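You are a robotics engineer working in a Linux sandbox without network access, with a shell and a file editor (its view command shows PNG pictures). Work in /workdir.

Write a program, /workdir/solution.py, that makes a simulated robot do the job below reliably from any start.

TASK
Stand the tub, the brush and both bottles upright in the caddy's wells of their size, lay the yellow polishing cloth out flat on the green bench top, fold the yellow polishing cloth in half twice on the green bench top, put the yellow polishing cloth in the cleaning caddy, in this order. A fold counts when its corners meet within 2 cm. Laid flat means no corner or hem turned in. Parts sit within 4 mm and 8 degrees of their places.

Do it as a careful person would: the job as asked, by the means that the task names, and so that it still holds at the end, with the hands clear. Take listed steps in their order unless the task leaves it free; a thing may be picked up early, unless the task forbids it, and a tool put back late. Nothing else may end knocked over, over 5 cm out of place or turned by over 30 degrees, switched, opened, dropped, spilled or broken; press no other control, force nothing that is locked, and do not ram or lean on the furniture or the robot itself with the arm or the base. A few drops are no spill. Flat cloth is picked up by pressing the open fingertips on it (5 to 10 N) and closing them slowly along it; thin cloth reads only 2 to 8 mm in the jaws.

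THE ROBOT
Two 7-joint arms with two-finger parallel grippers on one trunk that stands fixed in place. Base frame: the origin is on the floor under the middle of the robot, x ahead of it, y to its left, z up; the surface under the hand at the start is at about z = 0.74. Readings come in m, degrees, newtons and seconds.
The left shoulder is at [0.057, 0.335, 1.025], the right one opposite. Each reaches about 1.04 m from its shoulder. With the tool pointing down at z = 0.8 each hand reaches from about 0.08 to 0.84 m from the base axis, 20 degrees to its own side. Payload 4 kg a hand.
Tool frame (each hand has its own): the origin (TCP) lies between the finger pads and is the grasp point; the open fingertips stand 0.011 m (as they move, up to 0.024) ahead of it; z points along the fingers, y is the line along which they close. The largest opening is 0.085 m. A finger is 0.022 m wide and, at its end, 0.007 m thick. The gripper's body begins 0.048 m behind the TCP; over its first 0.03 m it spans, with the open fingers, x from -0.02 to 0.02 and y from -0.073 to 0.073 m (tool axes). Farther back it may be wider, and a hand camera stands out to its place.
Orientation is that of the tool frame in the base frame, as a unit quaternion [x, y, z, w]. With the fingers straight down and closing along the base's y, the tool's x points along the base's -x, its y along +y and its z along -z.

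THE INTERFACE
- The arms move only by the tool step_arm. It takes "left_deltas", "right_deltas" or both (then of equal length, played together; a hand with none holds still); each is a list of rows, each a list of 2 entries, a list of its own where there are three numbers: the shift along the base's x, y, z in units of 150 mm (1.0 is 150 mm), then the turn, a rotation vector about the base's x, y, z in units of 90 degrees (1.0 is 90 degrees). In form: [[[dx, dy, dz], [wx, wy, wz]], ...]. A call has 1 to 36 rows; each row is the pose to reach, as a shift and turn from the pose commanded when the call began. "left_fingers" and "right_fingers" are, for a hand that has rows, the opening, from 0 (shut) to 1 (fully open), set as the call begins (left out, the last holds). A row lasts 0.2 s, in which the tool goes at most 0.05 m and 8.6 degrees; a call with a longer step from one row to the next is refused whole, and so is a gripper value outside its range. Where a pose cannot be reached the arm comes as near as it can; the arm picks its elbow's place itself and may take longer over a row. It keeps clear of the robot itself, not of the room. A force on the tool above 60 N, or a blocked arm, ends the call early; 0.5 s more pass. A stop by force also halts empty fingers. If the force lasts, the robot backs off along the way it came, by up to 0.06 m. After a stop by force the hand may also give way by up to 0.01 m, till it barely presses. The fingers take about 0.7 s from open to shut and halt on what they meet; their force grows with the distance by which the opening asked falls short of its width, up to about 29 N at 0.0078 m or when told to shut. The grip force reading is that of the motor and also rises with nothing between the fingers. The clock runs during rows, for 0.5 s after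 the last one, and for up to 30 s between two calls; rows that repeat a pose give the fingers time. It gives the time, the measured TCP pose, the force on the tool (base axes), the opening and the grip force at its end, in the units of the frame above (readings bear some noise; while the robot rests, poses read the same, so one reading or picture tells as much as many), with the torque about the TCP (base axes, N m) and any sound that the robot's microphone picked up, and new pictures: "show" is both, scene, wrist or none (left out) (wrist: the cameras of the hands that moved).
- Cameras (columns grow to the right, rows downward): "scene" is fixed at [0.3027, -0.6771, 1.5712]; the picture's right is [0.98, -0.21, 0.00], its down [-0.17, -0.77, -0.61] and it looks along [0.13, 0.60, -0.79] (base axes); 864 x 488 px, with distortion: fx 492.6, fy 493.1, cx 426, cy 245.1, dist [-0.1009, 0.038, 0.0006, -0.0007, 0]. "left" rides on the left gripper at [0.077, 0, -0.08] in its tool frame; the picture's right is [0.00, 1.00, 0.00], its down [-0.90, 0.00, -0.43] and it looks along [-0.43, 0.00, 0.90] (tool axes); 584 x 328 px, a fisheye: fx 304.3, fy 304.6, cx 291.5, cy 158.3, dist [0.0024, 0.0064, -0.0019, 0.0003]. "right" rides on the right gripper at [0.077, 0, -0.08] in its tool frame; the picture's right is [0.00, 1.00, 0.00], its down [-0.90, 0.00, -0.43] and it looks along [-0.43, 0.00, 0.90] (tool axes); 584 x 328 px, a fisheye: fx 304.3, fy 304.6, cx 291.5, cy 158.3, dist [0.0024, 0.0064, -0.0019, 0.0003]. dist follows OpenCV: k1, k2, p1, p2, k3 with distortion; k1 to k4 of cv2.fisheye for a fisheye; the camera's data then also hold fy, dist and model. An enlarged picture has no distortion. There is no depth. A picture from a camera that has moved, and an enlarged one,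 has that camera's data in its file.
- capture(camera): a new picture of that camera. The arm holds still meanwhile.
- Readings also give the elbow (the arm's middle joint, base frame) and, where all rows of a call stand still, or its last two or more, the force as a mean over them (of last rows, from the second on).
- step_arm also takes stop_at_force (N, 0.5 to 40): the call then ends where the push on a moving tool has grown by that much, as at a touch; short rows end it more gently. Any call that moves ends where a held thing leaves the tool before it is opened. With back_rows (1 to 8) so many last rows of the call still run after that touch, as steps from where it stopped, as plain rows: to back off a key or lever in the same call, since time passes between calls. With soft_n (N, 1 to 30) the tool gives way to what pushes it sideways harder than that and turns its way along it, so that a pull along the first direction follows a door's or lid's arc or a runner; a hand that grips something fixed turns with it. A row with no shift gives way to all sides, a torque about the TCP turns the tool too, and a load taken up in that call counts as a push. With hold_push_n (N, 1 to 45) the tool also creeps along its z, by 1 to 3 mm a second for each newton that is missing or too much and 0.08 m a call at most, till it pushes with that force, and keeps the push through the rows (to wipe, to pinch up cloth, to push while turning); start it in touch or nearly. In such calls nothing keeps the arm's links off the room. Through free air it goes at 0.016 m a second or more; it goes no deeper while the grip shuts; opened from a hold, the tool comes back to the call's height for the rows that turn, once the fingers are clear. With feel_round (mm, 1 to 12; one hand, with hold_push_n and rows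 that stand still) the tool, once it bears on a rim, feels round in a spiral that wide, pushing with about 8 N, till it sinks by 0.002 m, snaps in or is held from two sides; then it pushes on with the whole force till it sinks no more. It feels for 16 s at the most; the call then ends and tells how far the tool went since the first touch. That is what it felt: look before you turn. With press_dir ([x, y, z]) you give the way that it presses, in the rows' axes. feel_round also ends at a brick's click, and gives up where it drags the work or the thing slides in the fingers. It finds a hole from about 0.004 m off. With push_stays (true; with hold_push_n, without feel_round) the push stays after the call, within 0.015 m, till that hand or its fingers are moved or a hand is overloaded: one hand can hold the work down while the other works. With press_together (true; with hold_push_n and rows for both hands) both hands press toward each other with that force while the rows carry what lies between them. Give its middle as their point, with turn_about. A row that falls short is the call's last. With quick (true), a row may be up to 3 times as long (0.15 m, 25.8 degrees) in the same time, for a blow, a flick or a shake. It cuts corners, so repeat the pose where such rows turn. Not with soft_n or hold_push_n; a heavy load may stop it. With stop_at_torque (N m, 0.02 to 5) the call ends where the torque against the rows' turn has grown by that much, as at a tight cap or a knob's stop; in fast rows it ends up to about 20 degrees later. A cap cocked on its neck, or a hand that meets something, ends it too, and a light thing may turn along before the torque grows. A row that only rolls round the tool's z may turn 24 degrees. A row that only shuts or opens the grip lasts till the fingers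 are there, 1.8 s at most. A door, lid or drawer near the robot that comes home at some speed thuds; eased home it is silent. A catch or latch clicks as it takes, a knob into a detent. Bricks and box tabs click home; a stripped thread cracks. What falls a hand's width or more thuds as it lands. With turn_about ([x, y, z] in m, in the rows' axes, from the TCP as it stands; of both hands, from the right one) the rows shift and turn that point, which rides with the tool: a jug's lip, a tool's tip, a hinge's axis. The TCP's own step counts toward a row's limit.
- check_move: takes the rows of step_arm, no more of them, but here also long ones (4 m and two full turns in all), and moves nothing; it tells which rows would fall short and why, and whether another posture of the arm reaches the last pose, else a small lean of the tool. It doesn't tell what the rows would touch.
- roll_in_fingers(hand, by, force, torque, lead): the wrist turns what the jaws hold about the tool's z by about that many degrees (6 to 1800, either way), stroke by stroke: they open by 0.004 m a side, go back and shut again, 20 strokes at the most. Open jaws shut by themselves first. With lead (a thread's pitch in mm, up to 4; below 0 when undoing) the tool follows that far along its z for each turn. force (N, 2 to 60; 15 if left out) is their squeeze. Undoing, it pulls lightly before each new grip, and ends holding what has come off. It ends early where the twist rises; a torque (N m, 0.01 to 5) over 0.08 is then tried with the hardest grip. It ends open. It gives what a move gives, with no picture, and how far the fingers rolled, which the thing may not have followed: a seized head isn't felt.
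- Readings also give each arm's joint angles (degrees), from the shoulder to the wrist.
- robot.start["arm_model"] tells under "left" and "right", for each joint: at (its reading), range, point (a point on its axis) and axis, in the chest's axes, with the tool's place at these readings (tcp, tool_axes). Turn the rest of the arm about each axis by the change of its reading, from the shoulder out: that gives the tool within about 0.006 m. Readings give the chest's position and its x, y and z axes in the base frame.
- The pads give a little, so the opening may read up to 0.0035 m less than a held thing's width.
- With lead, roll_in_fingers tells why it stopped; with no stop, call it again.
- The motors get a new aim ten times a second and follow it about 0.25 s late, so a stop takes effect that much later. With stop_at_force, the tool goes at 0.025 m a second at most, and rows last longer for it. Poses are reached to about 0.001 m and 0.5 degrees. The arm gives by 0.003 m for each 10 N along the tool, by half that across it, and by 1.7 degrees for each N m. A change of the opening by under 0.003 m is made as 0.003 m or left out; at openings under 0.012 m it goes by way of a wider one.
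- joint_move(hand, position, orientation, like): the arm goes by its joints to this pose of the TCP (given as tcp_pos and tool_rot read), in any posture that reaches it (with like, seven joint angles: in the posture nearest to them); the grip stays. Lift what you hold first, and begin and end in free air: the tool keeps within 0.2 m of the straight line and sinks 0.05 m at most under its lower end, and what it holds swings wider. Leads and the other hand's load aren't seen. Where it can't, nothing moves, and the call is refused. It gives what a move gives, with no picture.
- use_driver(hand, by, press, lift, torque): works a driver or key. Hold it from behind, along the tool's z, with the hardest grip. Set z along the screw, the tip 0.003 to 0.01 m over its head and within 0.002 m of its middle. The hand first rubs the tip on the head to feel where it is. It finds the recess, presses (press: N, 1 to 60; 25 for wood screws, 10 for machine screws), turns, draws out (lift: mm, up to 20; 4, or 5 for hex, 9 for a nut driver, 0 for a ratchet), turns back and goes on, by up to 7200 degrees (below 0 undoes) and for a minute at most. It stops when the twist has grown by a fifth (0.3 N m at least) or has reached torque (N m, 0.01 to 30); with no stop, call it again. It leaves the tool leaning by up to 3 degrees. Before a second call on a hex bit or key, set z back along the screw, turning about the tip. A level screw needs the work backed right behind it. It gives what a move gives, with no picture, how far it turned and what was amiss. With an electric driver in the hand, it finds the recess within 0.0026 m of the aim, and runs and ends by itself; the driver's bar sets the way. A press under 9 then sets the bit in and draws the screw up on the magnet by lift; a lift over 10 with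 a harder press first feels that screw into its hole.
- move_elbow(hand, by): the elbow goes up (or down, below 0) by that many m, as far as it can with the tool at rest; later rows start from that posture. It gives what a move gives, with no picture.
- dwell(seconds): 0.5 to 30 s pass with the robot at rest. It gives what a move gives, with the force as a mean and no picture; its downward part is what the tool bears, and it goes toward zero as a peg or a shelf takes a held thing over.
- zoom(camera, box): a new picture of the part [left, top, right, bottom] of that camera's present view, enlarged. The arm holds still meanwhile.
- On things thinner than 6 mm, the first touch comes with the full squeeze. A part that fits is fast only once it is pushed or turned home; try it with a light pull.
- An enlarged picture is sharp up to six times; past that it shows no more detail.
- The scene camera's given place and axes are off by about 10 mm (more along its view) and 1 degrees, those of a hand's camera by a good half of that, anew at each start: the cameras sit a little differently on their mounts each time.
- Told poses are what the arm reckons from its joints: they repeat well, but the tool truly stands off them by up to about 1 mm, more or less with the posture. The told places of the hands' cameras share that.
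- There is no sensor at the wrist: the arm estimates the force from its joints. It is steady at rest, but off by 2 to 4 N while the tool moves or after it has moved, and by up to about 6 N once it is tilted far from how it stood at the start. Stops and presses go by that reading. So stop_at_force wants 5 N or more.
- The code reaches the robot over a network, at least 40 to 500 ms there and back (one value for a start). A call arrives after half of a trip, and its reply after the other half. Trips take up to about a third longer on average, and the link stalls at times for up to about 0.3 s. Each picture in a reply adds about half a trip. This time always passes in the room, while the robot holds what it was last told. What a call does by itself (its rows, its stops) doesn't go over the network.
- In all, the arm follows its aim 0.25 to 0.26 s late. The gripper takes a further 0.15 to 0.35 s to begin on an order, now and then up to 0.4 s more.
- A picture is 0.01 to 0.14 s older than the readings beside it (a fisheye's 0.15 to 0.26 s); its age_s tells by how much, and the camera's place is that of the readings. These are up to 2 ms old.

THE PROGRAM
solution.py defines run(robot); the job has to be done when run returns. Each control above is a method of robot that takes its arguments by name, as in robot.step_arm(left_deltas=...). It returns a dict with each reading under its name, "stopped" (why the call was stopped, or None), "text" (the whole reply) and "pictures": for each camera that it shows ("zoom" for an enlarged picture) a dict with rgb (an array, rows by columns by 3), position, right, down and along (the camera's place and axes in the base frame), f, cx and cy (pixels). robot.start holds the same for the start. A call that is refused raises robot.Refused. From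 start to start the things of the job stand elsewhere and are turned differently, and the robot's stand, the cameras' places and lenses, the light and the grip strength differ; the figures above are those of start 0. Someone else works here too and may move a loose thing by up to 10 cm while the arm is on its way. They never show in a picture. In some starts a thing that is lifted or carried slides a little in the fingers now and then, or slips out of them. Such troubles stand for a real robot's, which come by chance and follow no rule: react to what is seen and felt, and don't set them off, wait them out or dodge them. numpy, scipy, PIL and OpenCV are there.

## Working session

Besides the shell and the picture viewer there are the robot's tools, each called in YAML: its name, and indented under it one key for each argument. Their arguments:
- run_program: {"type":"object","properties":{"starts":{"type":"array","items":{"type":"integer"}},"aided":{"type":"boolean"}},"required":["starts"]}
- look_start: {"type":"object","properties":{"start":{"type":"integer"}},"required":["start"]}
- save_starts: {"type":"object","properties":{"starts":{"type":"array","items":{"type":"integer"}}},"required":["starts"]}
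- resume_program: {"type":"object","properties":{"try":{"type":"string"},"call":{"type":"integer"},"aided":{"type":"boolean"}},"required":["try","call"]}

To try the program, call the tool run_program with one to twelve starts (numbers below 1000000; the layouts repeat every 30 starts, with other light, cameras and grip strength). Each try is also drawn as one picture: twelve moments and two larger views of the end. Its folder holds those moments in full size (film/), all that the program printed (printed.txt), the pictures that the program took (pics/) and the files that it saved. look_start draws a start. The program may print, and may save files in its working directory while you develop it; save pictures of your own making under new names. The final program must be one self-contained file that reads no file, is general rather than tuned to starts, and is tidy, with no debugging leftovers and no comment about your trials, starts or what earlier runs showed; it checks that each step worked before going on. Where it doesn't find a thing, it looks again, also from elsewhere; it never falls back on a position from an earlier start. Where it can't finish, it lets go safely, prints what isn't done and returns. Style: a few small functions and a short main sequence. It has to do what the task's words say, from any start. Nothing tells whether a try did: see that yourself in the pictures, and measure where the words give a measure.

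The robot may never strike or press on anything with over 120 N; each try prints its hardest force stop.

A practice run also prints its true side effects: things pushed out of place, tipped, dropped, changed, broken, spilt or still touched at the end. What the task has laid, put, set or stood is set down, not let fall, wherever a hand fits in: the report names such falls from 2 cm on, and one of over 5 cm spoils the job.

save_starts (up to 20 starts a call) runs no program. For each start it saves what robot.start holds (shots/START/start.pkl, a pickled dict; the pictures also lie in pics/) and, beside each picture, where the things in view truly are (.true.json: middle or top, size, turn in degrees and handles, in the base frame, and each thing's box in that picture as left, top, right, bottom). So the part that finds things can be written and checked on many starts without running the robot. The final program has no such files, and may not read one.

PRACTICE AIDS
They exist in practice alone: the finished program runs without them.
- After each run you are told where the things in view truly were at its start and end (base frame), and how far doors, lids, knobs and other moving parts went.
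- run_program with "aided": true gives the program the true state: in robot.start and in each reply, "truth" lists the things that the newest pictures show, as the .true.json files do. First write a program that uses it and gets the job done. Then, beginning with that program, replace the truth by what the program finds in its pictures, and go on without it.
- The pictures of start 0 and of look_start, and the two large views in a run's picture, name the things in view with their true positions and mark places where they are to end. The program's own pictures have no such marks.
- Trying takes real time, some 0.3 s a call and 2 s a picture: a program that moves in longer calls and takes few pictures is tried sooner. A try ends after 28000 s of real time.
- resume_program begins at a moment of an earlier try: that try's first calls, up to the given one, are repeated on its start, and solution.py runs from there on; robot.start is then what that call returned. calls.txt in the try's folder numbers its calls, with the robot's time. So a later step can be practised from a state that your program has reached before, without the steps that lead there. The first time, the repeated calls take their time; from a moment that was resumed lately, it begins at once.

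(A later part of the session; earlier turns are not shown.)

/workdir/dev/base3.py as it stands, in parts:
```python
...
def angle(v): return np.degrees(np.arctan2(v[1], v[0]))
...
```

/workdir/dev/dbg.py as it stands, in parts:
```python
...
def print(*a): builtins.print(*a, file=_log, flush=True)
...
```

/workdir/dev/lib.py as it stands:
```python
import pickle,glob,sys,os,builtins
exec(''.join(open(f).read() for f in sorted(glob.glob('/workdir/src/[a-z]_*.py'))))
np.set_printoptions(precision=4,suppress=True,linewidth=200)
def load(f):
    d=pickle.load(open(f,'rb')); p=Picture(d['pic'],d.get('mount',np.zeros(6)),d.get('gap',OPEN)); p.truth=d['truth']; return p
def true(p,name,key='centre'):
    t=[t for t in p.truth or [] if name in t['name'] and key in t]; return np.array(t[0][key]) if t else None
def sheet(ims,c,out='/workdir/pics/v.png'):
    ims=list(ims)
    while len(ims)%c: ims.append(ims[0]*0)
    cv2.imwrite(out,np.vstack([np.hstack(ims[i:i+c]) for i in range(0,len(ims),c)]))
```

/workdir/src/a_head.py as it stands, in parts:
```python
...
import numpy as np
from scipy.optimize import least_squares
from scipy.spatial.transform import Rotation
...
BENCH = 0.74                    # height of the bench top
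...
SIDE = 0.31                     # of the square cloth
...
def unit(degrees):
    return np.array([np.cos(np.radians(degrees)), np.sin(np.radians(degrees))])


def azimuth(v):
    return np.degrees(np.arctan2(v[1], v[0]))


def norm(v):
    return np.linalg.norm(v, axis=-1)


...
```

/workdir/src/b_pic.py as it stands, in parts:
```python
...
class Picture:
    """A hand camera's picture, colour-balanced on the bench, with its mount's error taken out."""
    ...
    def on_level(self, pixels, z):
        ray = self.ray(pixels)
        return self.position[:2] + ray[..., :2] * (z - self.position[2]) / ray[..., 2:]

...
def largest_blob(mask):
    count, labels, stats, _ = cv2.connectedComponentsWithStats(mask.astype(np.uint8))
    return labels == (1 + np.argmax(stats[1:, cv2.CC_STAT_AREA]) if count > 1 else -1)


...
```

View /workdir/pics/v.png

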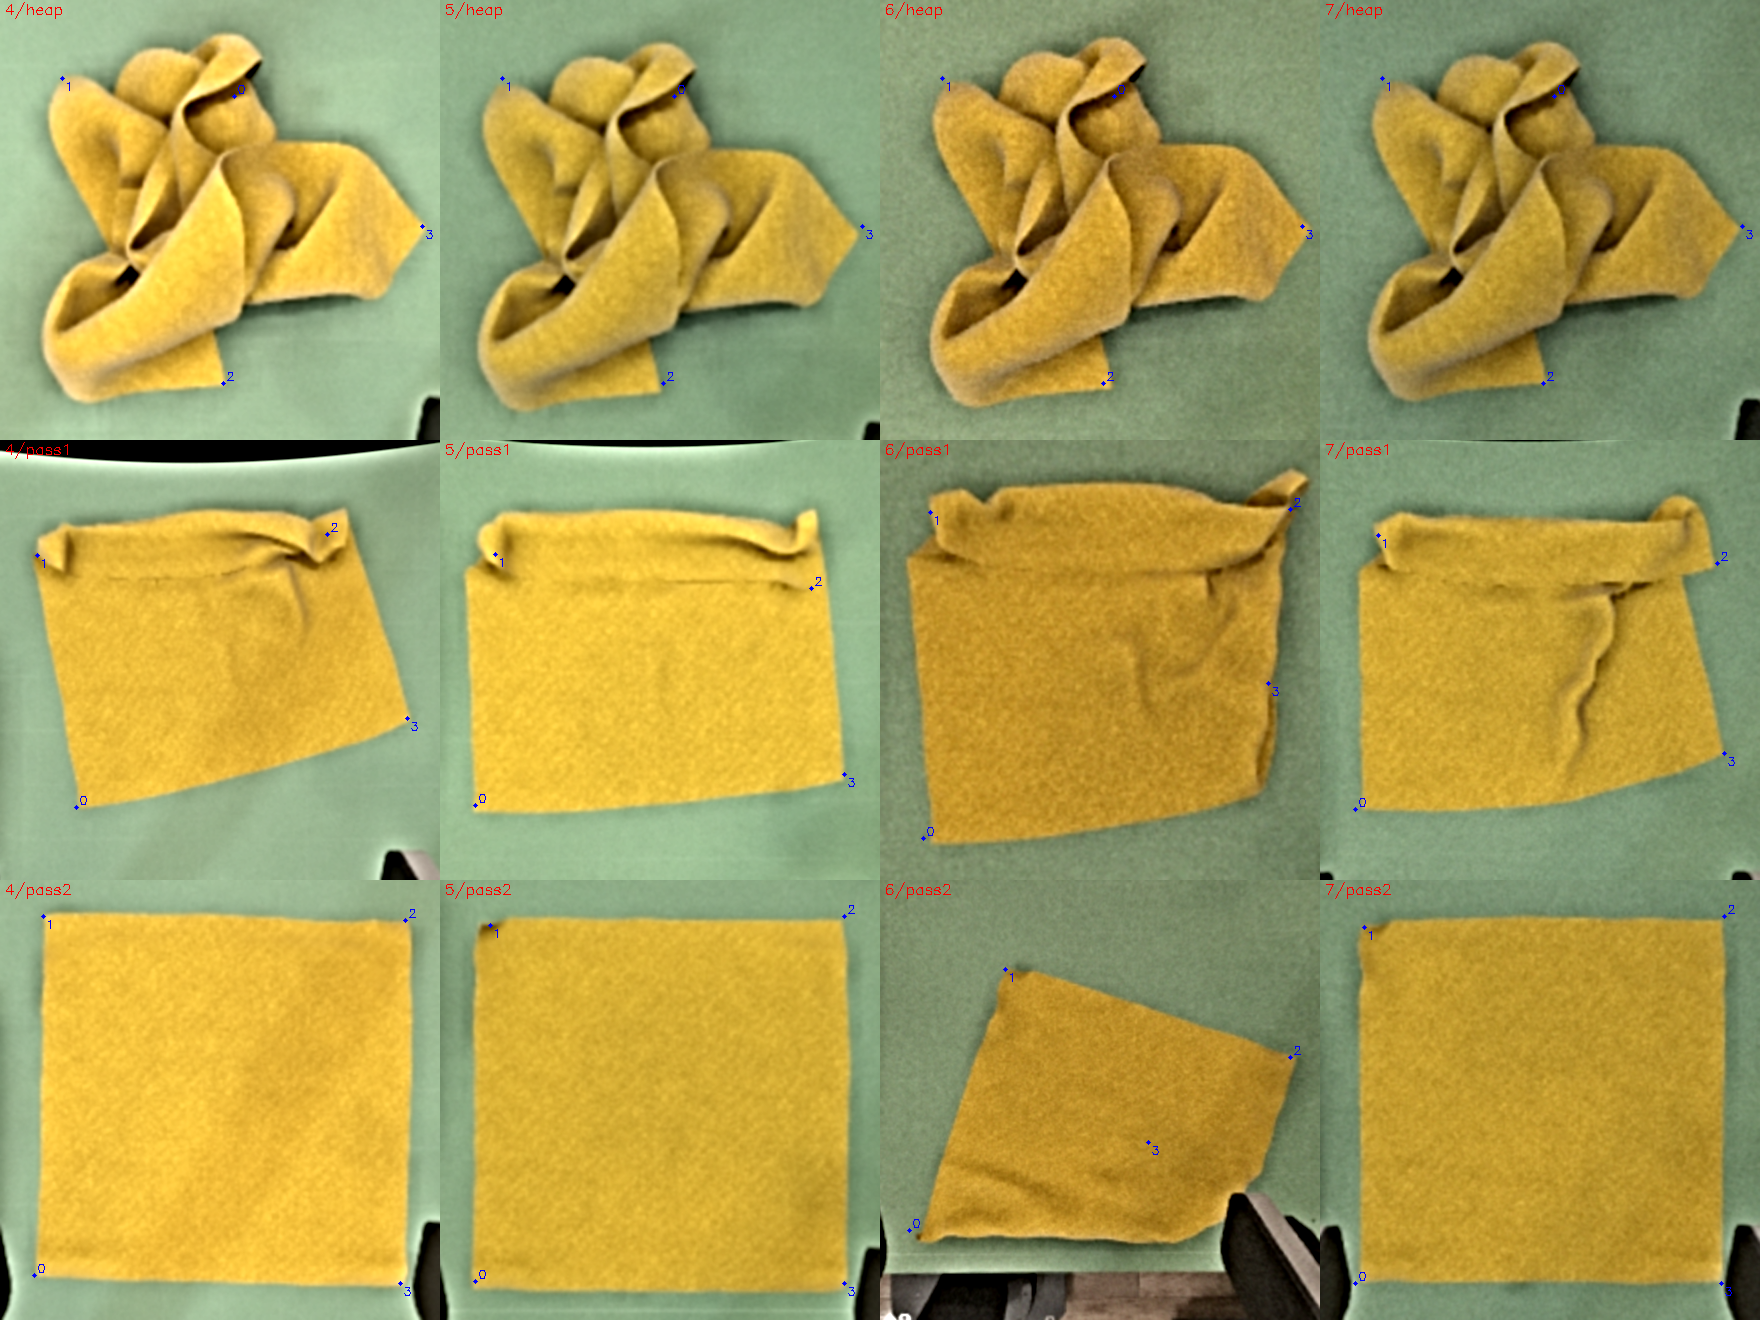

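```bash
cd /workdir; python3 - <<'E'
import pickle,glob
s=pickle.load(open(sorted(glob.glob('shots/*/start.pkl'))[0],'rb'))
for j in s['arm_model']['left']['joints'] if 'joints' in s['arm_model']['left'] else s['arm_model']['left'].items(): print(j)
E
grep -E "^==|cloth|caddy_top" layouts.txt | awk '/^==/{n=$2} /cloth/{gsub(/[\[\],]/,"");cx=$4;cy=$5} /caddy_top/{gsub(/[\[\],]/,""); printf "%s:edge %.2f ye %.3f cx %.2f | ", n, cx-.205, $4-.18, $3}'; echo; ls runs | tr '\n' ' ' | sed 's/_start/:/g' | cut -c1-2500; grep -c "" runs/024_start3/log.txt; grep RESULT runs/024_start3/log.txt
```

```text
('at', [-30.25, 40.19, -74.81, 90.27, 39.27, 80.05, 131.73])
('range', [[-175.0, 175.0], [-126.0, 126.0], [-175.0, 175.0], [2.0, 145.0], [-175.0, 175.0], [-117.0, 117.0], [-175.0, 175.0]])
('point', [[0.06, 0.33, -0.1284], [0.0573, 0.3346, 0.0], [0.1714, 0.4085, 0.1607], [0.2854, 0.4731, 0.3254], [0.419, 0.3162, 0.2934], [0.4884, 0.2383, 0.2751], [0.4885, 0.2383, 0.1076]])
('axis', [[0.0, 0.0, -1.0], [-0.5037, 0.8639, 0.0], [0.5575, 0.3251, 0.7639], [0.5049, 0.5977, -0.6228], [0.6564, -0.7344, -0.1726], [0.7457, 0.6663, 0.0009], [0.0008, 0.0004, -1.0]])
('slides', [False, False, False, False, False, False, False])
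('tcp', [0.4886, 0.2383, -0.0344])
('tool_axes', [[-1.0, -0.001, -0.0008], [-0.001, 1.0, 0.0004], [0.0008, 0.0004, -1.0]])
0:edge 0.29 ye -0.056 cx 0.54 | 1:edge 0.19 ye -0.039 cx 0.45 | 2:edge 0.24 ye -0.038 cx 0.49 | 3:edge 0.29 ye 0.024 cx 0.55 | 4:edge 0.19 ye -0.083 cx 0.44 | 5:edge 0.29 ye 0.024 cx 0.56 | 6:edge 0.29 ye 0.034 cx 0.55 | 7:edge 0.19 ye 0.022 cx 0.44 | 8:edge 0.34 ye 0.016 cx 0.60 | 9:edge 0.24 ye 0.011 cx 0.50 | 10:edge 0.19 ye 0.120 cx 0.44 | 11:edge 0.29 ye 0.074 cx 0.56 | 12:edge 0.19 ye 0.061 cx 0.44 | 13:edge 0.24 ye 0.012 cx 0.50 | 14:edge 0.19 ye -0.072 cx 0.45 | 15:edge 0.24 ye -0.032 cx 0.50 | 16:edge 0.19 ye 0.043 cx 0.45 | 17:edge 0.29 ye 0.075 cx 0.54 | 18:edge 0.24 ye 0.038 cx 0.50 | 19:edge 0.29 ye -0.008 cx 0.55 | 20:edge 0.24 ye 0.060 cx 0.50 | 21:edge 0.29 ye -0.025 cx 0.54 | 22:edge 0.19 ye 0.015 cx 0.45 | 23:edge 0.24 ye 0.124 cx 0.51 | 24:edge 0.29 ye -0.087 cx 0.54 | 25:edge 0.24 ye -0.066 cx 0.50 | 26:edge 0.29 ye -0.005 cx 0.55 | 27:edge 0.19 ye -0.041 cx 0.45 | 28:edge 0.29 ye 0.033 cx 0.55 | 29:edge 0.29 ye 0.083 cx 0.55 | 
003:0 004:0 005:3 005:5 005:6 006:3 006:5 006:6 006:7 006:8 006:9 007:3 008:3 008:5 008:6 008:7 008:8 008:9 009:3 009:5 009:6 009:7 009:8 009:9 010:8 011:11 011:13 011:15 011:23 011:24 011:3 011:4 011:5 011:6 011:7 011:8 011:9 012:3 013:11 013:13 013:15 013:23 013:24 013:3 013:4 013:5 013:6 013:7 013:8 013:9 014:11 014:13 014:15 014:23 014:24 014:3 014:4 014:5 014:6 014:7 014:8 014:9 015:11 015:13 015:15 015:23 015:24 015:3 015:4 015:5 015:6 015:7 015:8 015:9 016:11 016:13 016:15 016:23 016:24 016:3 016:4 016:5 016:6 016:7 016:8 016:9 017:4 018:5 019:4 020:5 021:4 022:5 023:0 023:1 023:10 023:12 023:14 023:2 023:22 023:3 024:10 024:3 025:30 025:31 025:32 025:33 025:34 025:36 025:37 025:42 025:44 025:46 025:52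 025:57 
109
RESULT mount [-0.709  -1.0674  5.437  -0.608  -0.0763 -0.1779]
RESULT tub [0.3481 0.257 ] [0.3556 0.2531]
RESULT tub [ 0.4588  0.5565 -0.0002 -0.0005 -0.2556  0.0175] 0.0444
RESULT dropper bottle [0.3633 0.0683] [0.3571 0.0654]
RESULT dropper bottle [ 0.0974  0.4566 -0.3     0.0001 -0.0436  0.1059] 0.0199
RESULT brush [0.3652 0.1846] [0.3565 0.1852]
RESULT brush [ 0.4462 -0.0966 -0.3001 -0.     -0.1058 -0.0439] 0.0248
RESULT spray bottle [0.3592 0.124 ] [0.3564 0.1233]
RESULT spray bottle [ 0.0277  0.4506 -0.1     0.      0.      0.    ] 0.0329
```

```bash
cd /workdir; python3 dev/top.py pics/v.png 6 300 runs/016_start{3,4,5,6,7,8,9,11,13,15,23,24}/fold1.pkl runs/016_start{3,4,5,6,7,8,9,11,13,15,23,24}/fold2.pkl; grep -h "RESULT fold2" runs/016_start{3,4,5,6,7,8,9,11,13,15,23,24}/log.txt | cut -c1-120
```

```text
RESULT fold2 96 [-28, -6, 19, 15] [-28, -19, -10, 57] [-1, -1, -1, 3] 0.777
RESULT fold2 10 [-4, 0, 4, 0] [3, -5, -2, 3] [-3, 0, 2, 2] 0.766
RESULT fold2 12 [-6, 0, 3, 4] [5, 0, -3, -1] [-2, 0, 0, 3] 0.761
RESULT fold2 30 [-12, -10, 11, 11] [10, -5, -2, -4] [-10, 3, 2, 4] 0.759
RESULT fold2 65 [-18, 19, 19, -20] [20, -16, -28, 24] [-4, -2, 2, 4] 0.771
RESULT fold2 15 [-7, -2, 5, 4] [6, -7, -1, 2] [-4, -1, 3, 2] 0.768
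RESULT fold2 50 [-12, 20, -4, -4] [13, -24, 6, 5] [-2, 5, -2, 0] 0.758
RESULT fold2 41 [-15, -12, 23, 4] [6, 2, -10, 3] [0, 0, 0, 2] 0.763
RESULT fold2 35 [4, 9, -1, -13] [-3, -17, 8, 11] [0, 1, 1, -1] 0.77
RESULT fold2 57 [-13, -5, 30, -12] [21, 1, -16, -5] [0, -2, 1, 1] 0.768
RESULT fold2 13 [-5, -1, 4, 2] [4, -3, -1, 1] [-4, -5, 4, 3] 0.76
RESULT fold2 11 [-5, 1, 2, 2] [2, -3, 2, 0] [-3, -3, 2, 5] 0.757
```

View /workdir/pics/v.png

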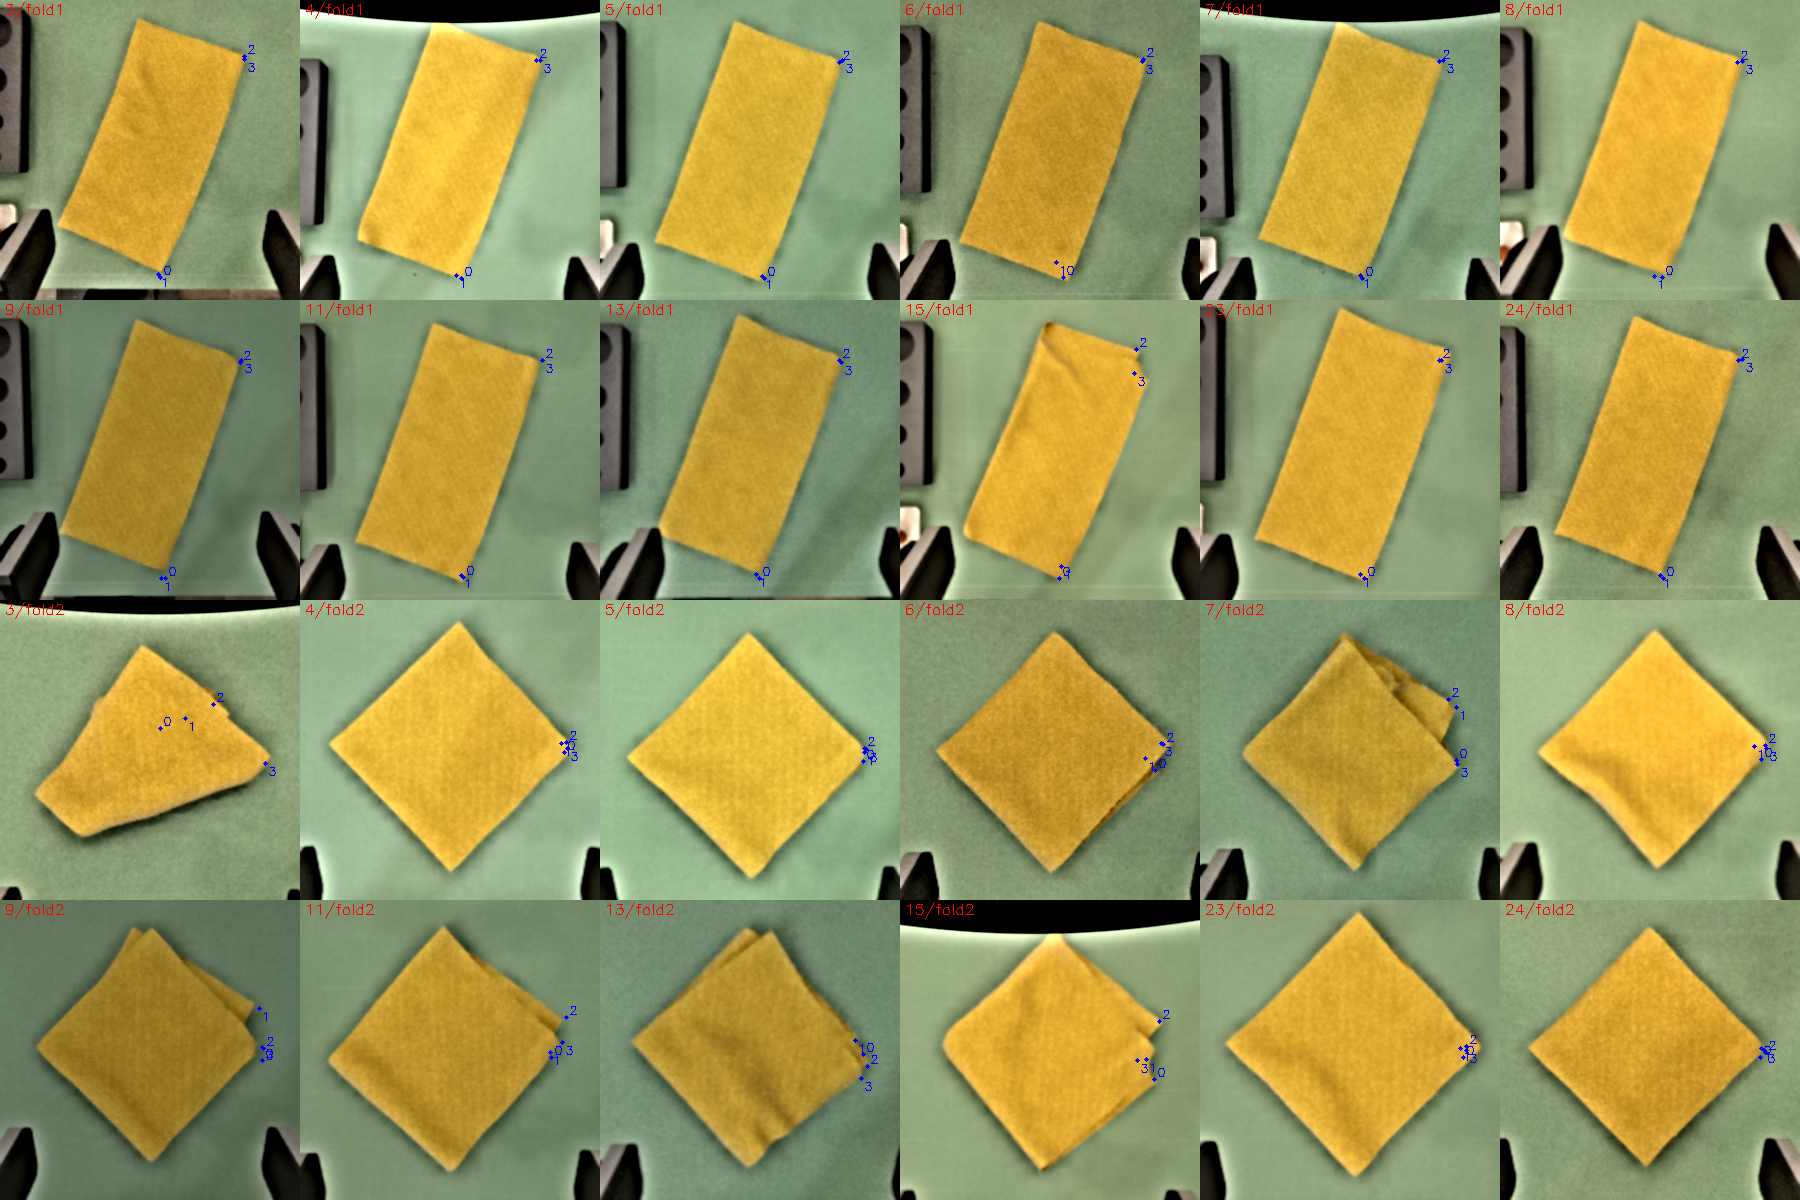

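```bash
cd /workdir; cat > src/e_outline.py <<'E'
# ---------------------------------------------------------------- the cloth's outline

class Corner(NamedTuple):
    place: np.ndarray
    inward: np.ndarray          # along the bisector
    flaw: float                 # by how much the outline there differs from a right angle
    index: int                  # in the outline


class Quad(NamedTuple):
    corners: np.ndarray         # anticlockwise
    flaws: np.ndarray           # the outline's largest departure from it, round each corner

    @property
    def sides(self):
        return norm(self.corners - np.roll(self.corners, 1, axis=0))

    def facing(self, degrees):
        """The corners, beginning with the two of the side that faces that way."""
        first = np.argmax((self.corners + np.roll(self.corners, -1, axis=0)) @ unit(degrees))
        return np.roll(self.corners, -first, axis=0)


def cloth_mask(picture, scale=1):
    rgb = cv2.resize(picture.rgb, None, fx=scale, fy=scale, interpolation=cv2.INTER_CUBIC)
    return largest_blob(rgb[..., 2] + 8 < 0.56 * (rgb[..., 1] + 8))


def trace_cloth(picture, z):
    """The cloth's outline, anticlockwise in steps of 1 mm, and whether all of it is in view; or None."""
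    mask = np.uint8(cloth_mask(picture, 3))
    if mask.sum() < 20000:
        return None
    pixels = (cv2.findContours(mask, cv2.RETR_EXTERNAL, cv2.CHAIN_APPROX_NONE)[0][0][:, 0] - 1) / 3
    open_view = cv2.erode(picture.clear, np.ones((5, 5)), borderValue=0)
    points = gaussian_filter1d(picture.on_level(pixels, z), 2, axis=0, mode="wrap")
    length = np.cumsum(norm(points - np.roll(points, 1, axis=0)))
    outline = np.transpose([np.interp(np.arange(0, length[-1], 0.001), length, p, period=length[-1]) for p in points.T])
    return outline, open_view[tuple(np.int32(pixels).T[::-1])].min() > 0


def find_corners(outline, leg=20):
    """Places where the outline resembles a right angle, the best first."""
    steps = np.arange(-leg, leg + 1)
    model = (np.abs(steps) - 1j * steps) * 0.001 / np.sqrt(2)
    pieces = (outline @ [1, 1j])[(np.arange(len(outline))[:, None] + steps) % len(outline)]
    turn = np.exp(1j * np.angle(pieces @ np.conj(model - model.mean())))
    tip = pieces.mean(axis=1) - turn * model.mean()
    flaw = np.abs(pieces - tip[:, None] - turn[:, None] * model).max(axis=1)
    best = np.nonzero(flaw == minimum_filter1d(flaw, 2 * leg, mode="wrap"))[0]
    corners = [Corner(np.array([tip[k].real, tip[k].imag]), unit(np.angle(turn[k], deg=True)), flaw[k], k) for k in best]
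    return sorted((corner for corner in corners if corner.flaw < 0.008), key=lambda corner: corner.flaw)


def fit_quad(outline):
    """The four straight sides that fit the outline best."""
    box = cv2.boxPoints(cv2.minAreaRect(np.float32(outline * 1000))) / 1000
    ends = np.sort([np.argmin(norm(outline - corner)) for corner in box])
    normals, offsets = [], []
    for first, count in zip(ends, np.diff(ends, append=ends[0] + len(outline))):
        side = np.roll(outline, -first, axis=0)[count // 8:max(count * 7 // 8, 2)]
        normals.append(np.linalg.svd(side - side.mean(axis=0), full_matrices=False)[2][1])
        offsets.append(normals[-1] @ side.mean(axis=0))
    corners = np.array([np.linalg.lstsq([normals[k - 1], normals[k]], [offsets[k - 1], offsets[k]], rcond=None)[0] for k in range(4)])
    astray = np.abs(outline @ np.transpose(normals) - offsets).min(axis=1)
    distances = norm(outline[:, None] - corners)
    flaws = [astray[distances.argmin(axis=1) == k].max(initial=distances[:, k].min()) for k in range(4)]
    return Quad(corners, np.array(flaws))


E
sed -i 's/^from scipy.optimize import least_squares/from scipy.ndimage import gaussian_filter1d, minimum_filter1d\nfrom scipy.optimize import least_squares/' src/a_head.py
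cat > dev/t_cloth.py <<'E'
exec(open('/workdir/dev/lib.py').read())
M=pickle.load(open('/workdir/dev/mounts014.pkl','rb'))
def mm(v): return (np.asarray(v)*1000).round().astype(int).tolist()
def get(run,s,name):
    f=f'/workdir/runs/{run}_start{s}/{name}.pkl'
    if not os.path.exists(f): return None
    d=pickle.load(open(f,'rb')); p=Picture(d['pic'],M.get((s,'right'),np.zeros(6))); p.truth=d['truth']; return p
if __name__=='__main__':
  for name in sys.argv[2:]:
    for s in (3,4,5,6,7,8,9,11,13,15,23,24):
        p=get(sys.argv[1],s,name)
        if p is None: continue
        C=true(p,'cloth','own_corners'); o,whole=trace_cloth(p,BENCH+.003)
        area=cv2.contourArea(np.float32(o*1000),True)/1e6
        if name in('heap','pass1'):
            print(name,s,whole,round(area/SIDE**2,2),[(int(np.argmin(norm(C[:,:2]-c.place))),mm(norm(C[:,:2]-c.place).min()),round(float(c.flaw)*1000,1),int(azimuth(c.inward))) for c in find_corners(o)])
        else:
            q=fit_quad(o); k=[np.argmin(norm(C[:,:2]-c)) for c in q.corners]
            print(name,s,int(whole),round(area/SIDE**2,3),'sides',mm(q.sides),'flaws',mm(q.flaws),'true off',mm(norm(C[k,:2]-q.corners)),'z',mm(C[k,2]-.741),'spread',mm(max(norm(a-b) for a in C for b in C)))
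E
python3 dev/t_cloth.py 016 heap pass1 pass2 ironed fold1 fold2
```

```text
heap 3 True 0.23 [(3, 2, 2.5, 92), (0, 26, 2.8, 117), (2, 83, 2.9, -15), (1, 5, 3.0, -150), (3, 46, 3.4, 26), (1, 39, 4.9, -148), (1, 105, 5.8, -134), (3, 57, 6.0, 152), (2, 28, 7.9, 26)]
heap 4 True 0.24 [(2, 1, 0.7, 52), (3, 3, 2.3, 91), (0, 26, 2.7, 115), (2, 88, 2.9, -27), (1, 8, 3.4, -166), (3, 46, 3.5, 26), (1, 36, 4.9, -141), (1, 104, 5.7, -138), (3, 59, 5.9, 154), (2, 64, 6.1, -3), (2, 69, 6.4, -139)]
heap 5 True 0.23 [(3, 1, 2.3, 93), (0, 26, 2.6, 119), (2, 84, 2.9, -15), (1, 4, 3.3, -151), (3, 46, 3.4, 25), (1, 37, 4.8, -146), (1, 104, 5.8, -137), (3, 60, 5.9, 154)]
heap 6 True 0.23 [(3, 1, 2.3, 90), (0, 27, 2.9, 118), (2, 85, 3.0, -19), (1, 5, 3.3, -146), (3, 46, 3.3, 24), (1, 39, 4.7, -150), (1, 104, 5.8, -135), (3, 59, 5.9, 151)]
heap 7 True 0.23 [(3, 0, 2.3, 92), (0, 26, 2.7, 116), (2, 83, 2.9, -16), (1, 7, 3.1, -139), (3, 46, 3.4, 25), (1, 40, 5.0, -149), (1, 103, 5.8, -136), (3, 59, 6.0, 153)]
heap 8 True 0.22 [(3, 1, 2.4, 91), (0, 26, 2.5, 117), (2, 83, 2.8, -18), (1, 5, 3.0, -156), (3, 46, 3.4, 24), (1, 38, 4.7, -146), (1, 104, 5.8, -135), (3, 60, 5.9, 155)]
heap 9 True 0.24 [(2, 2, 0.9, 55), (3, 1, 2.3, 90), (0, 26, 2.6, 117), (2, 87, 2.9, -23), (3, 46, 3.3, 26), (1, 5, 3.3, -146), (1, 36, 4.8, -144), (2, 68, 4.9, -9), (1, 104, 5.9, -135), (3, 60, 5.9, 153), (2, 73, 6.2, -142)]
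heap 11 True 0.23 [(3, 1, 2.3, 93), (0, 27, 2.7, 118), (2, 87, 3.0, -22), (1, 3, 3.2, -154), (3, 45, 3.4, 25), (1, 38, 4.7, -147), (3, 60, 5.9, 153), (1, 104, 6.0, -134)]
heap 13 True 0.23 [(3, 2, 2.4, 91), (0, 25, 2.4, 117), (2, 84, 2.8, -16), (1, 4, 3.2, -159), (3, 46, 3.5, 25), (1, 36, 4.8, -144), (3, 60, 5.9, 154), (1, 104, 5.9, -135)]
heap 15 True 0.24 [(2, 1, 1.0, 51), (3, 2, 2.3, 90), (0, 27, 2.7, 118), (2, 83, 2.9, -14), (1, 5, 3.4, -159), (3, 46, 3.4, 25), (1, 37, 4.9, -144), (1, 104, 5.9, -137), (3, 58, 6.0, 153), (2, 63, 6.2, -3), (2, 69, 6.4, -139)]
heap 23 True 0.23 [(3, 3, 2.4, 90), (0, 27, 2.6, 116), (2, 84, 2.9, -14), (3, 47, 3.2, 25), (1, 7, 3.4, -139), (1, 39, 5.0, -148), (1, 103, 5.8, -137), (3, 59, 5.9, 153)]
heap 24 True 0.24 [(2, 1, 0.7, 53), (3, 1, 2.2, 93), (0, 26, 2.7, 115), (2, 82, 3.2, -14), (1, 6, 3.3, -161), (3, 44, 3.4, 27), (2, 68, 4.4, -11), (1, 40, 4.8, -148), (2, 72, 5.8, -146), (1, 104, 5.8, -136), (3, 60, 6.1, 154)]
pass1 3 True 0.61 [(0, 29, 1.3, -36), (2, 24, 1.7, 157), (3, 2, 1.9, 67), (1, 11, 3.7, -93), (1, 37, 4.8, -156), (1, 96, 6.9, 142), (2, 70, 7.3, -158)]
pass1 4 True 0.74 [(0, 3, 1.0, -39), (2, 25, 1.6, 149), (3, 2, 2.1, 64), (1, 24, 5.3, -136), (1, 12, 5.9, -93), (2, 43, 8.0, 170)]
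pass1 5 True 0.77 [(0, 3, 0.8, -48), (3, 2, 2.0, 53), (2, 70, 3.6, 162), (1, 26, 4.2, -113), (1, 29, 4.9, -108)]
pass1 6 True 0.63 [(0, 3, 1.0, -43), (1, 16, 1.9, -127), (2, 32, 3.8, 179), (1, 38, 4.6, -109), (3, 76, 4.9, 45), (1, 57, 6.3, -163), (3, 16, 8.0, 93)]
pass1 7 True 0.72 [(0, 4, 1.1, -47), (2, 2, 1.4, 59), (3, 1, 2.0, 64), (1, 13, 2.5, -114), (2, 73, 3.7, -167), (1, 34, 4.7, -115)]
pass1 8 True 0.75 [(0, 3, 1.1, -43), (2, 57, 1.6, 167), (3, 2, 2.2, 53), (1, 28, 2.2, -133), (1, 28, 4.1, -108)]
pass1 9 True 0.77 [(0, 3, 0.9, -46), (2, 62, 2.5, 156), (1, 13, 2.5, -108), (3, 22, 5.2, 74), (3, 19, 5.2, 31), (1, 30, 5.6, -106)]
pass1 11 True 0.74 [(0, 3, 0.8, -39), (3, 1, 2.1, 64), (2, 41, 2.3, 157), (1, 23, 4.9, -101), (1, 33, 5.9, -156), (1, 13, 5.9, -119)]
pass1 13 True 0.74 [(0, 1, 1.0, -45), (2, 59, 1.7, 162), (3, 2, 2.0, 61), (1, 21, 4.4, -107), (2, 8, 4.7, 94), (1, 35, 5.3, -157)]
pass1 15 True 0.75 [(0, 4, 1.0, -41), (2, 22, 1.6, 147), (1, 21, 4.2, -107), (1, 35, 5.0, -156), (3, 21, 5.4, 36), (3, 24, 5.5, 79), (2, 57, 6.6, 178)]
pass1 23 True 0.73 [(0, 1, 0.9, -38), (2, 33, 1.5, 139), (1, 14, 1.6, -101), (3, 3, 2.0, 61), (1, 35, 3.5, 172), (1, 32, 4.4, -101), (2, 46, 7.0, -178), (1, 60, 7.8, -158), (1, 124, 8.0, -176)]
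pass1 24 True 0.76 [(0, 4, 0.9, -47), (3, 2, 2.1, 55), (2, 43, 2.8, 139), (1, 40, 4.6, -146), (1, 21, 6.0, -100)]
pass2 3 0 0.901 sides [282, 297, 280, 321] flaws [2, 13, 10, 5] true off [30, 29, 10, 1] z [8, 15, 0, 0] spread 401
pass2 4 0 1.019 sides [316, 314, 313, 311] flaws [5, 3, 5, 5] true off [5, 4, 4, 7] z [6, 0, 0, 0] spread 441
pass2 5 0 1.021 sides [315, 313, 314, 313] flaws [9, 3, 6, 6] true off [15, 3, 5, 6] z [21, 0, 0, 0] spread 439
pass2 6 0 0.775 sides [323, 292, 301, 209] flaws [8, 8, 15, 16] true off [10, 6, 113, 13] z [16, 0, 2, 0] spread 431
pass2 7 0 1.014 sides [315, 312, 310, 314] flaws [8, 2, 4, 5] true off [12, 2, 1, 2] z [17, 0, 0, 0] spread 443
pass2 8 0 1.001 sides [312, 311, 312, 310] flaws [8, 3, 6, 7] true off [5, 3, 4, 1] z [5, 9, 0, 0] spread 436
pass2 9 0 1.013 sides [318, 314, 306, 313] flaws [8, 2, 6, 8] true off [10, 2, 7, 6] z [15, 0, 0, 0] spread 438
pass2 11 0 1.013 sides [316, 310, 312, 312] flaws [9, 3, 5, 5] true off [6, 8, 7, 0] z [0, 5, 0, 0] spread 439
pass2 13 0 1.011 sides [313, 313, 312, 311] flaws [4, 5, 5, 3] true off [6, 4, 1, 3] z [6, 0, 0, 0] spread 445
pass2 15 0 1.022 sides [314, 315, 316, 311] flaws [4, 5, 16, 3] true off [4, 3, 25, 2] z [6, 0, 0, 0] spread 444
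pass2 23 0 1.021 sides [315, 316, 315, 310] flaws [9, 5, 5, 4] true off [11, 3, 3, 6] z [6, 0, 0, 0] spread 443
pass2 24 0 1.015 sides [314, 313, 313, 312] flaws [7, 3, 4, 5] true off [2, 8, 6, 4] z [0, 2, 0, 0] spread 441
ironed 3 0 0.996 sides [312, 304, 315, 309] flaws [11, 19, 4, 7] true off [16, 5, 3, 20] z [10, 0, 0, 0] spread 429
ironed 4 0 1.02 sides [316, 314, 313, 311] flaws [5, 3, 5, 3] true off [5, 4, 4, 7] z [5, 0, 0, 0] spread 442
ironed 5 0 1.028 sides [317, 315, 315, 311] flaws [4, 3, 5, 6] true off [10, 4, 5, 5] z [19, 0, 0, 0] spread 441
ironed 6 0 1.0 sides [314, 315, 311, 301] flaws [4, 4, 3, 3] true off [10, 3, 1, 2] z [16, 0, 0, 2] spread 439
ironed 7 0 1.022 sides [317, 315, 314, 311] flaws [6, 14, 4, 5] true off [10, 3, 1, 1] z [16, 0, 0, 0] spread 443
ironed 8 0 1.001 sides [312, 310, 312, 310] flaws [6, 3, 6, 6] true off [5, 3, 4, 1] z [5, 9, 0, 0] spread 436
ironed 9 0 1.018 sides [318, 318, 313, 309] flaws [7, 16, 8, 4] true off [10, 4, 6, 2] z [14, 0, 0, 0] spread 441
ironed 11 0 1.015 sides [316, 311, 312, 312] flaws [7, 3, 5, 5] true off [5, 8, 6, 1] z [0, 5, 0, 0] spread 440
ironed 13 0 1.011 sides [311, 313, 313, 311] flaws [3, 6, 5, 2] true off [2, 3, 2, 5] z [5, 0, 0, 0] spread 446
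ironed 15 0 1.021 sides [314, 314, 316, 311] flaws [4, 5, 16, 3] true off [3, 3, 25, 2] z [5, 0, 0, 0] spread 444
ironed 23 0 1.029 sides [318, 317, 316, 309] flaws [10, 3, 4, 4] true off [10, 2, 3, 7] z [2, 0, 0, 0] spread 444
ironed 24 0 1.015 sides [315, 312, 312, 312] flaws [6, 3, 4, 5] true off [1, 8, 5, 3] z [0, 2, 0, 0] spread 441
fold1 3 0 0.516 sides [303, 161, 323, 157] flaws [4, 8, 8, 5] true off [149, 9, 7, 150] z [0, 4, 1, 1] spread 321
fold1 4 0 0.524 sides [317, 159, 318, 159] flaws [4, 6, 4, 4] true off [146, 6, 4, 150] z [0, 0, 0, 1] spread 317
fold1 5 0 0.529 sides [160, 317, 160, 319] flaws [2, 2, 5, 6] true off [154, 153, 4, 4] z [0, 0, 1, 0] spread 317
fold1 6 0 0.518 sides [157, 315, 159, 317] flaws [2, 1, 6, 4] true off [155, 139, 4, 1] z [2, 0, 1, 0] spread 316
fold1 7 0 0.523 sides [317, 158, 317, 159] flaws [2, 6, 4, 4] true off [150, 4, 2, 153] z [0, 0, 0, 0] spread 318
fold1 8 0 0.516 sides [156, 316, 158, 317] flaws [3, 4, 7, 5] true off [150, 140, 7, 2] z [1, 0, 7, 0] spread 316
fold1 9 0 0.524 sides [159, 316, 159, 320] flaws [2, 2, 6, 8] true off [153, 151, 4, 6] z [0, 0, 0, 0] spread 317
fold1 11 0 0.522 sides [157, 314, 161, 319] flaws [2, 2, 5, 6] true off [154, 150, 9, 3] z [2, 6, 8, 0] spread 316
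fold1 13 0 0.523 sides [158, 318, 158, 318] flaws [3, 2, 5, 5] true off [154, 149, 3, 0] z [0, 0, 0, 0] spread 320
fold1 15 0 0.531 sides [160, 317, 159, 334] flaws [4, 5, 7, 28] true off [131, 149, 7, 30] z [4, 0, 0, 4] spread 332
fold1 23 0 0.528 sides [159, 317, 160, 320] flaws [3, 2, 5, 3] true off [155, 152, 4, 1] z [1, 3, 3, 2] spread 316
fold1 24 0 0.52 sides [159, 313, 158, 319] flaws [2, 3, 5, 5] true off [150, 146, 7, 3] z [0, 2, 4, 0] spread 318
fold2 3 1 0.191 sides [190, 75, 164, 167] flaws [18, 8, 14, 9] true off [145, 104, 18, 78] z [0, 0, 4, 0] spread 96
fold2 4 1 0.276 sides [165, 164, 163, 159] flaws [1, 2, 4, 2] true off [217, 155, 5, 149] z [3, 0, 5, 3] spread 10
fold2 5 1 0.268 sides [161, 162, 159, 158] flaws [1, 2, 2, 6] true off [154, 217, 145, 6] z [3, 1, 1, 6] spread 12
fold2 6 1 0.272 sides [162, 157, 166, 163] flaws [3, 2, 10, 2] true off [204, 139, 9, 153] z [13, 0, 12, 14] spread 30
fold2 7 1 0.284 sides [167, 157, 177, 169] flaws [3, 4, 31, 10] true off [209, 144, 31, 117] z [6, 8, 0, 6] spread 65
fold2 8 1 0.257 sides [157, 160, 154, 157] flaws [4, 6, 6, 1] true off [204, 138, 6, 146] z [3, 0, 6, 3] spread 15
fold2 9 1 0.283 sides [159, 155, 181, 170] flaws [4, 2, 28, 6] true off [215, 147, 26, 136] z [0, 0, 0, 7] spread 50
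fold2 11 1 0.285 sides [163, 159, 182, 162] flaws [3, 2, 16, 4] true off [210, 141, 13, 149] z [0, 0, 0, 0] spread 41
fold2 13 1 0.269 sides [162, 155, 156, 173] flaws [1, 4, 8, 12] true off [210, 140, 5, 145] z [2, 0, 2, 2] spread 35
fold2 15 0 0.298 sides [161, 166, 189, 177] flaws [7, 4, 37, 4] true off [199, 144, 40, 137] z [4, 3, 4, 4] spread 57
fold2 23 1 0.271 sides [161, 163, 160, 161] flaws [2, 3, 2, 3] true off [155, 215, 151, 3] z [0, 0, 1, 8] spread 13
fold2 24 1 0.264 sides [162, 155, 161, 158] flaws [3, 1, 3, 2] true off [213, 150, 5, 151] z [0, 0, 5, 0] spread 11
```

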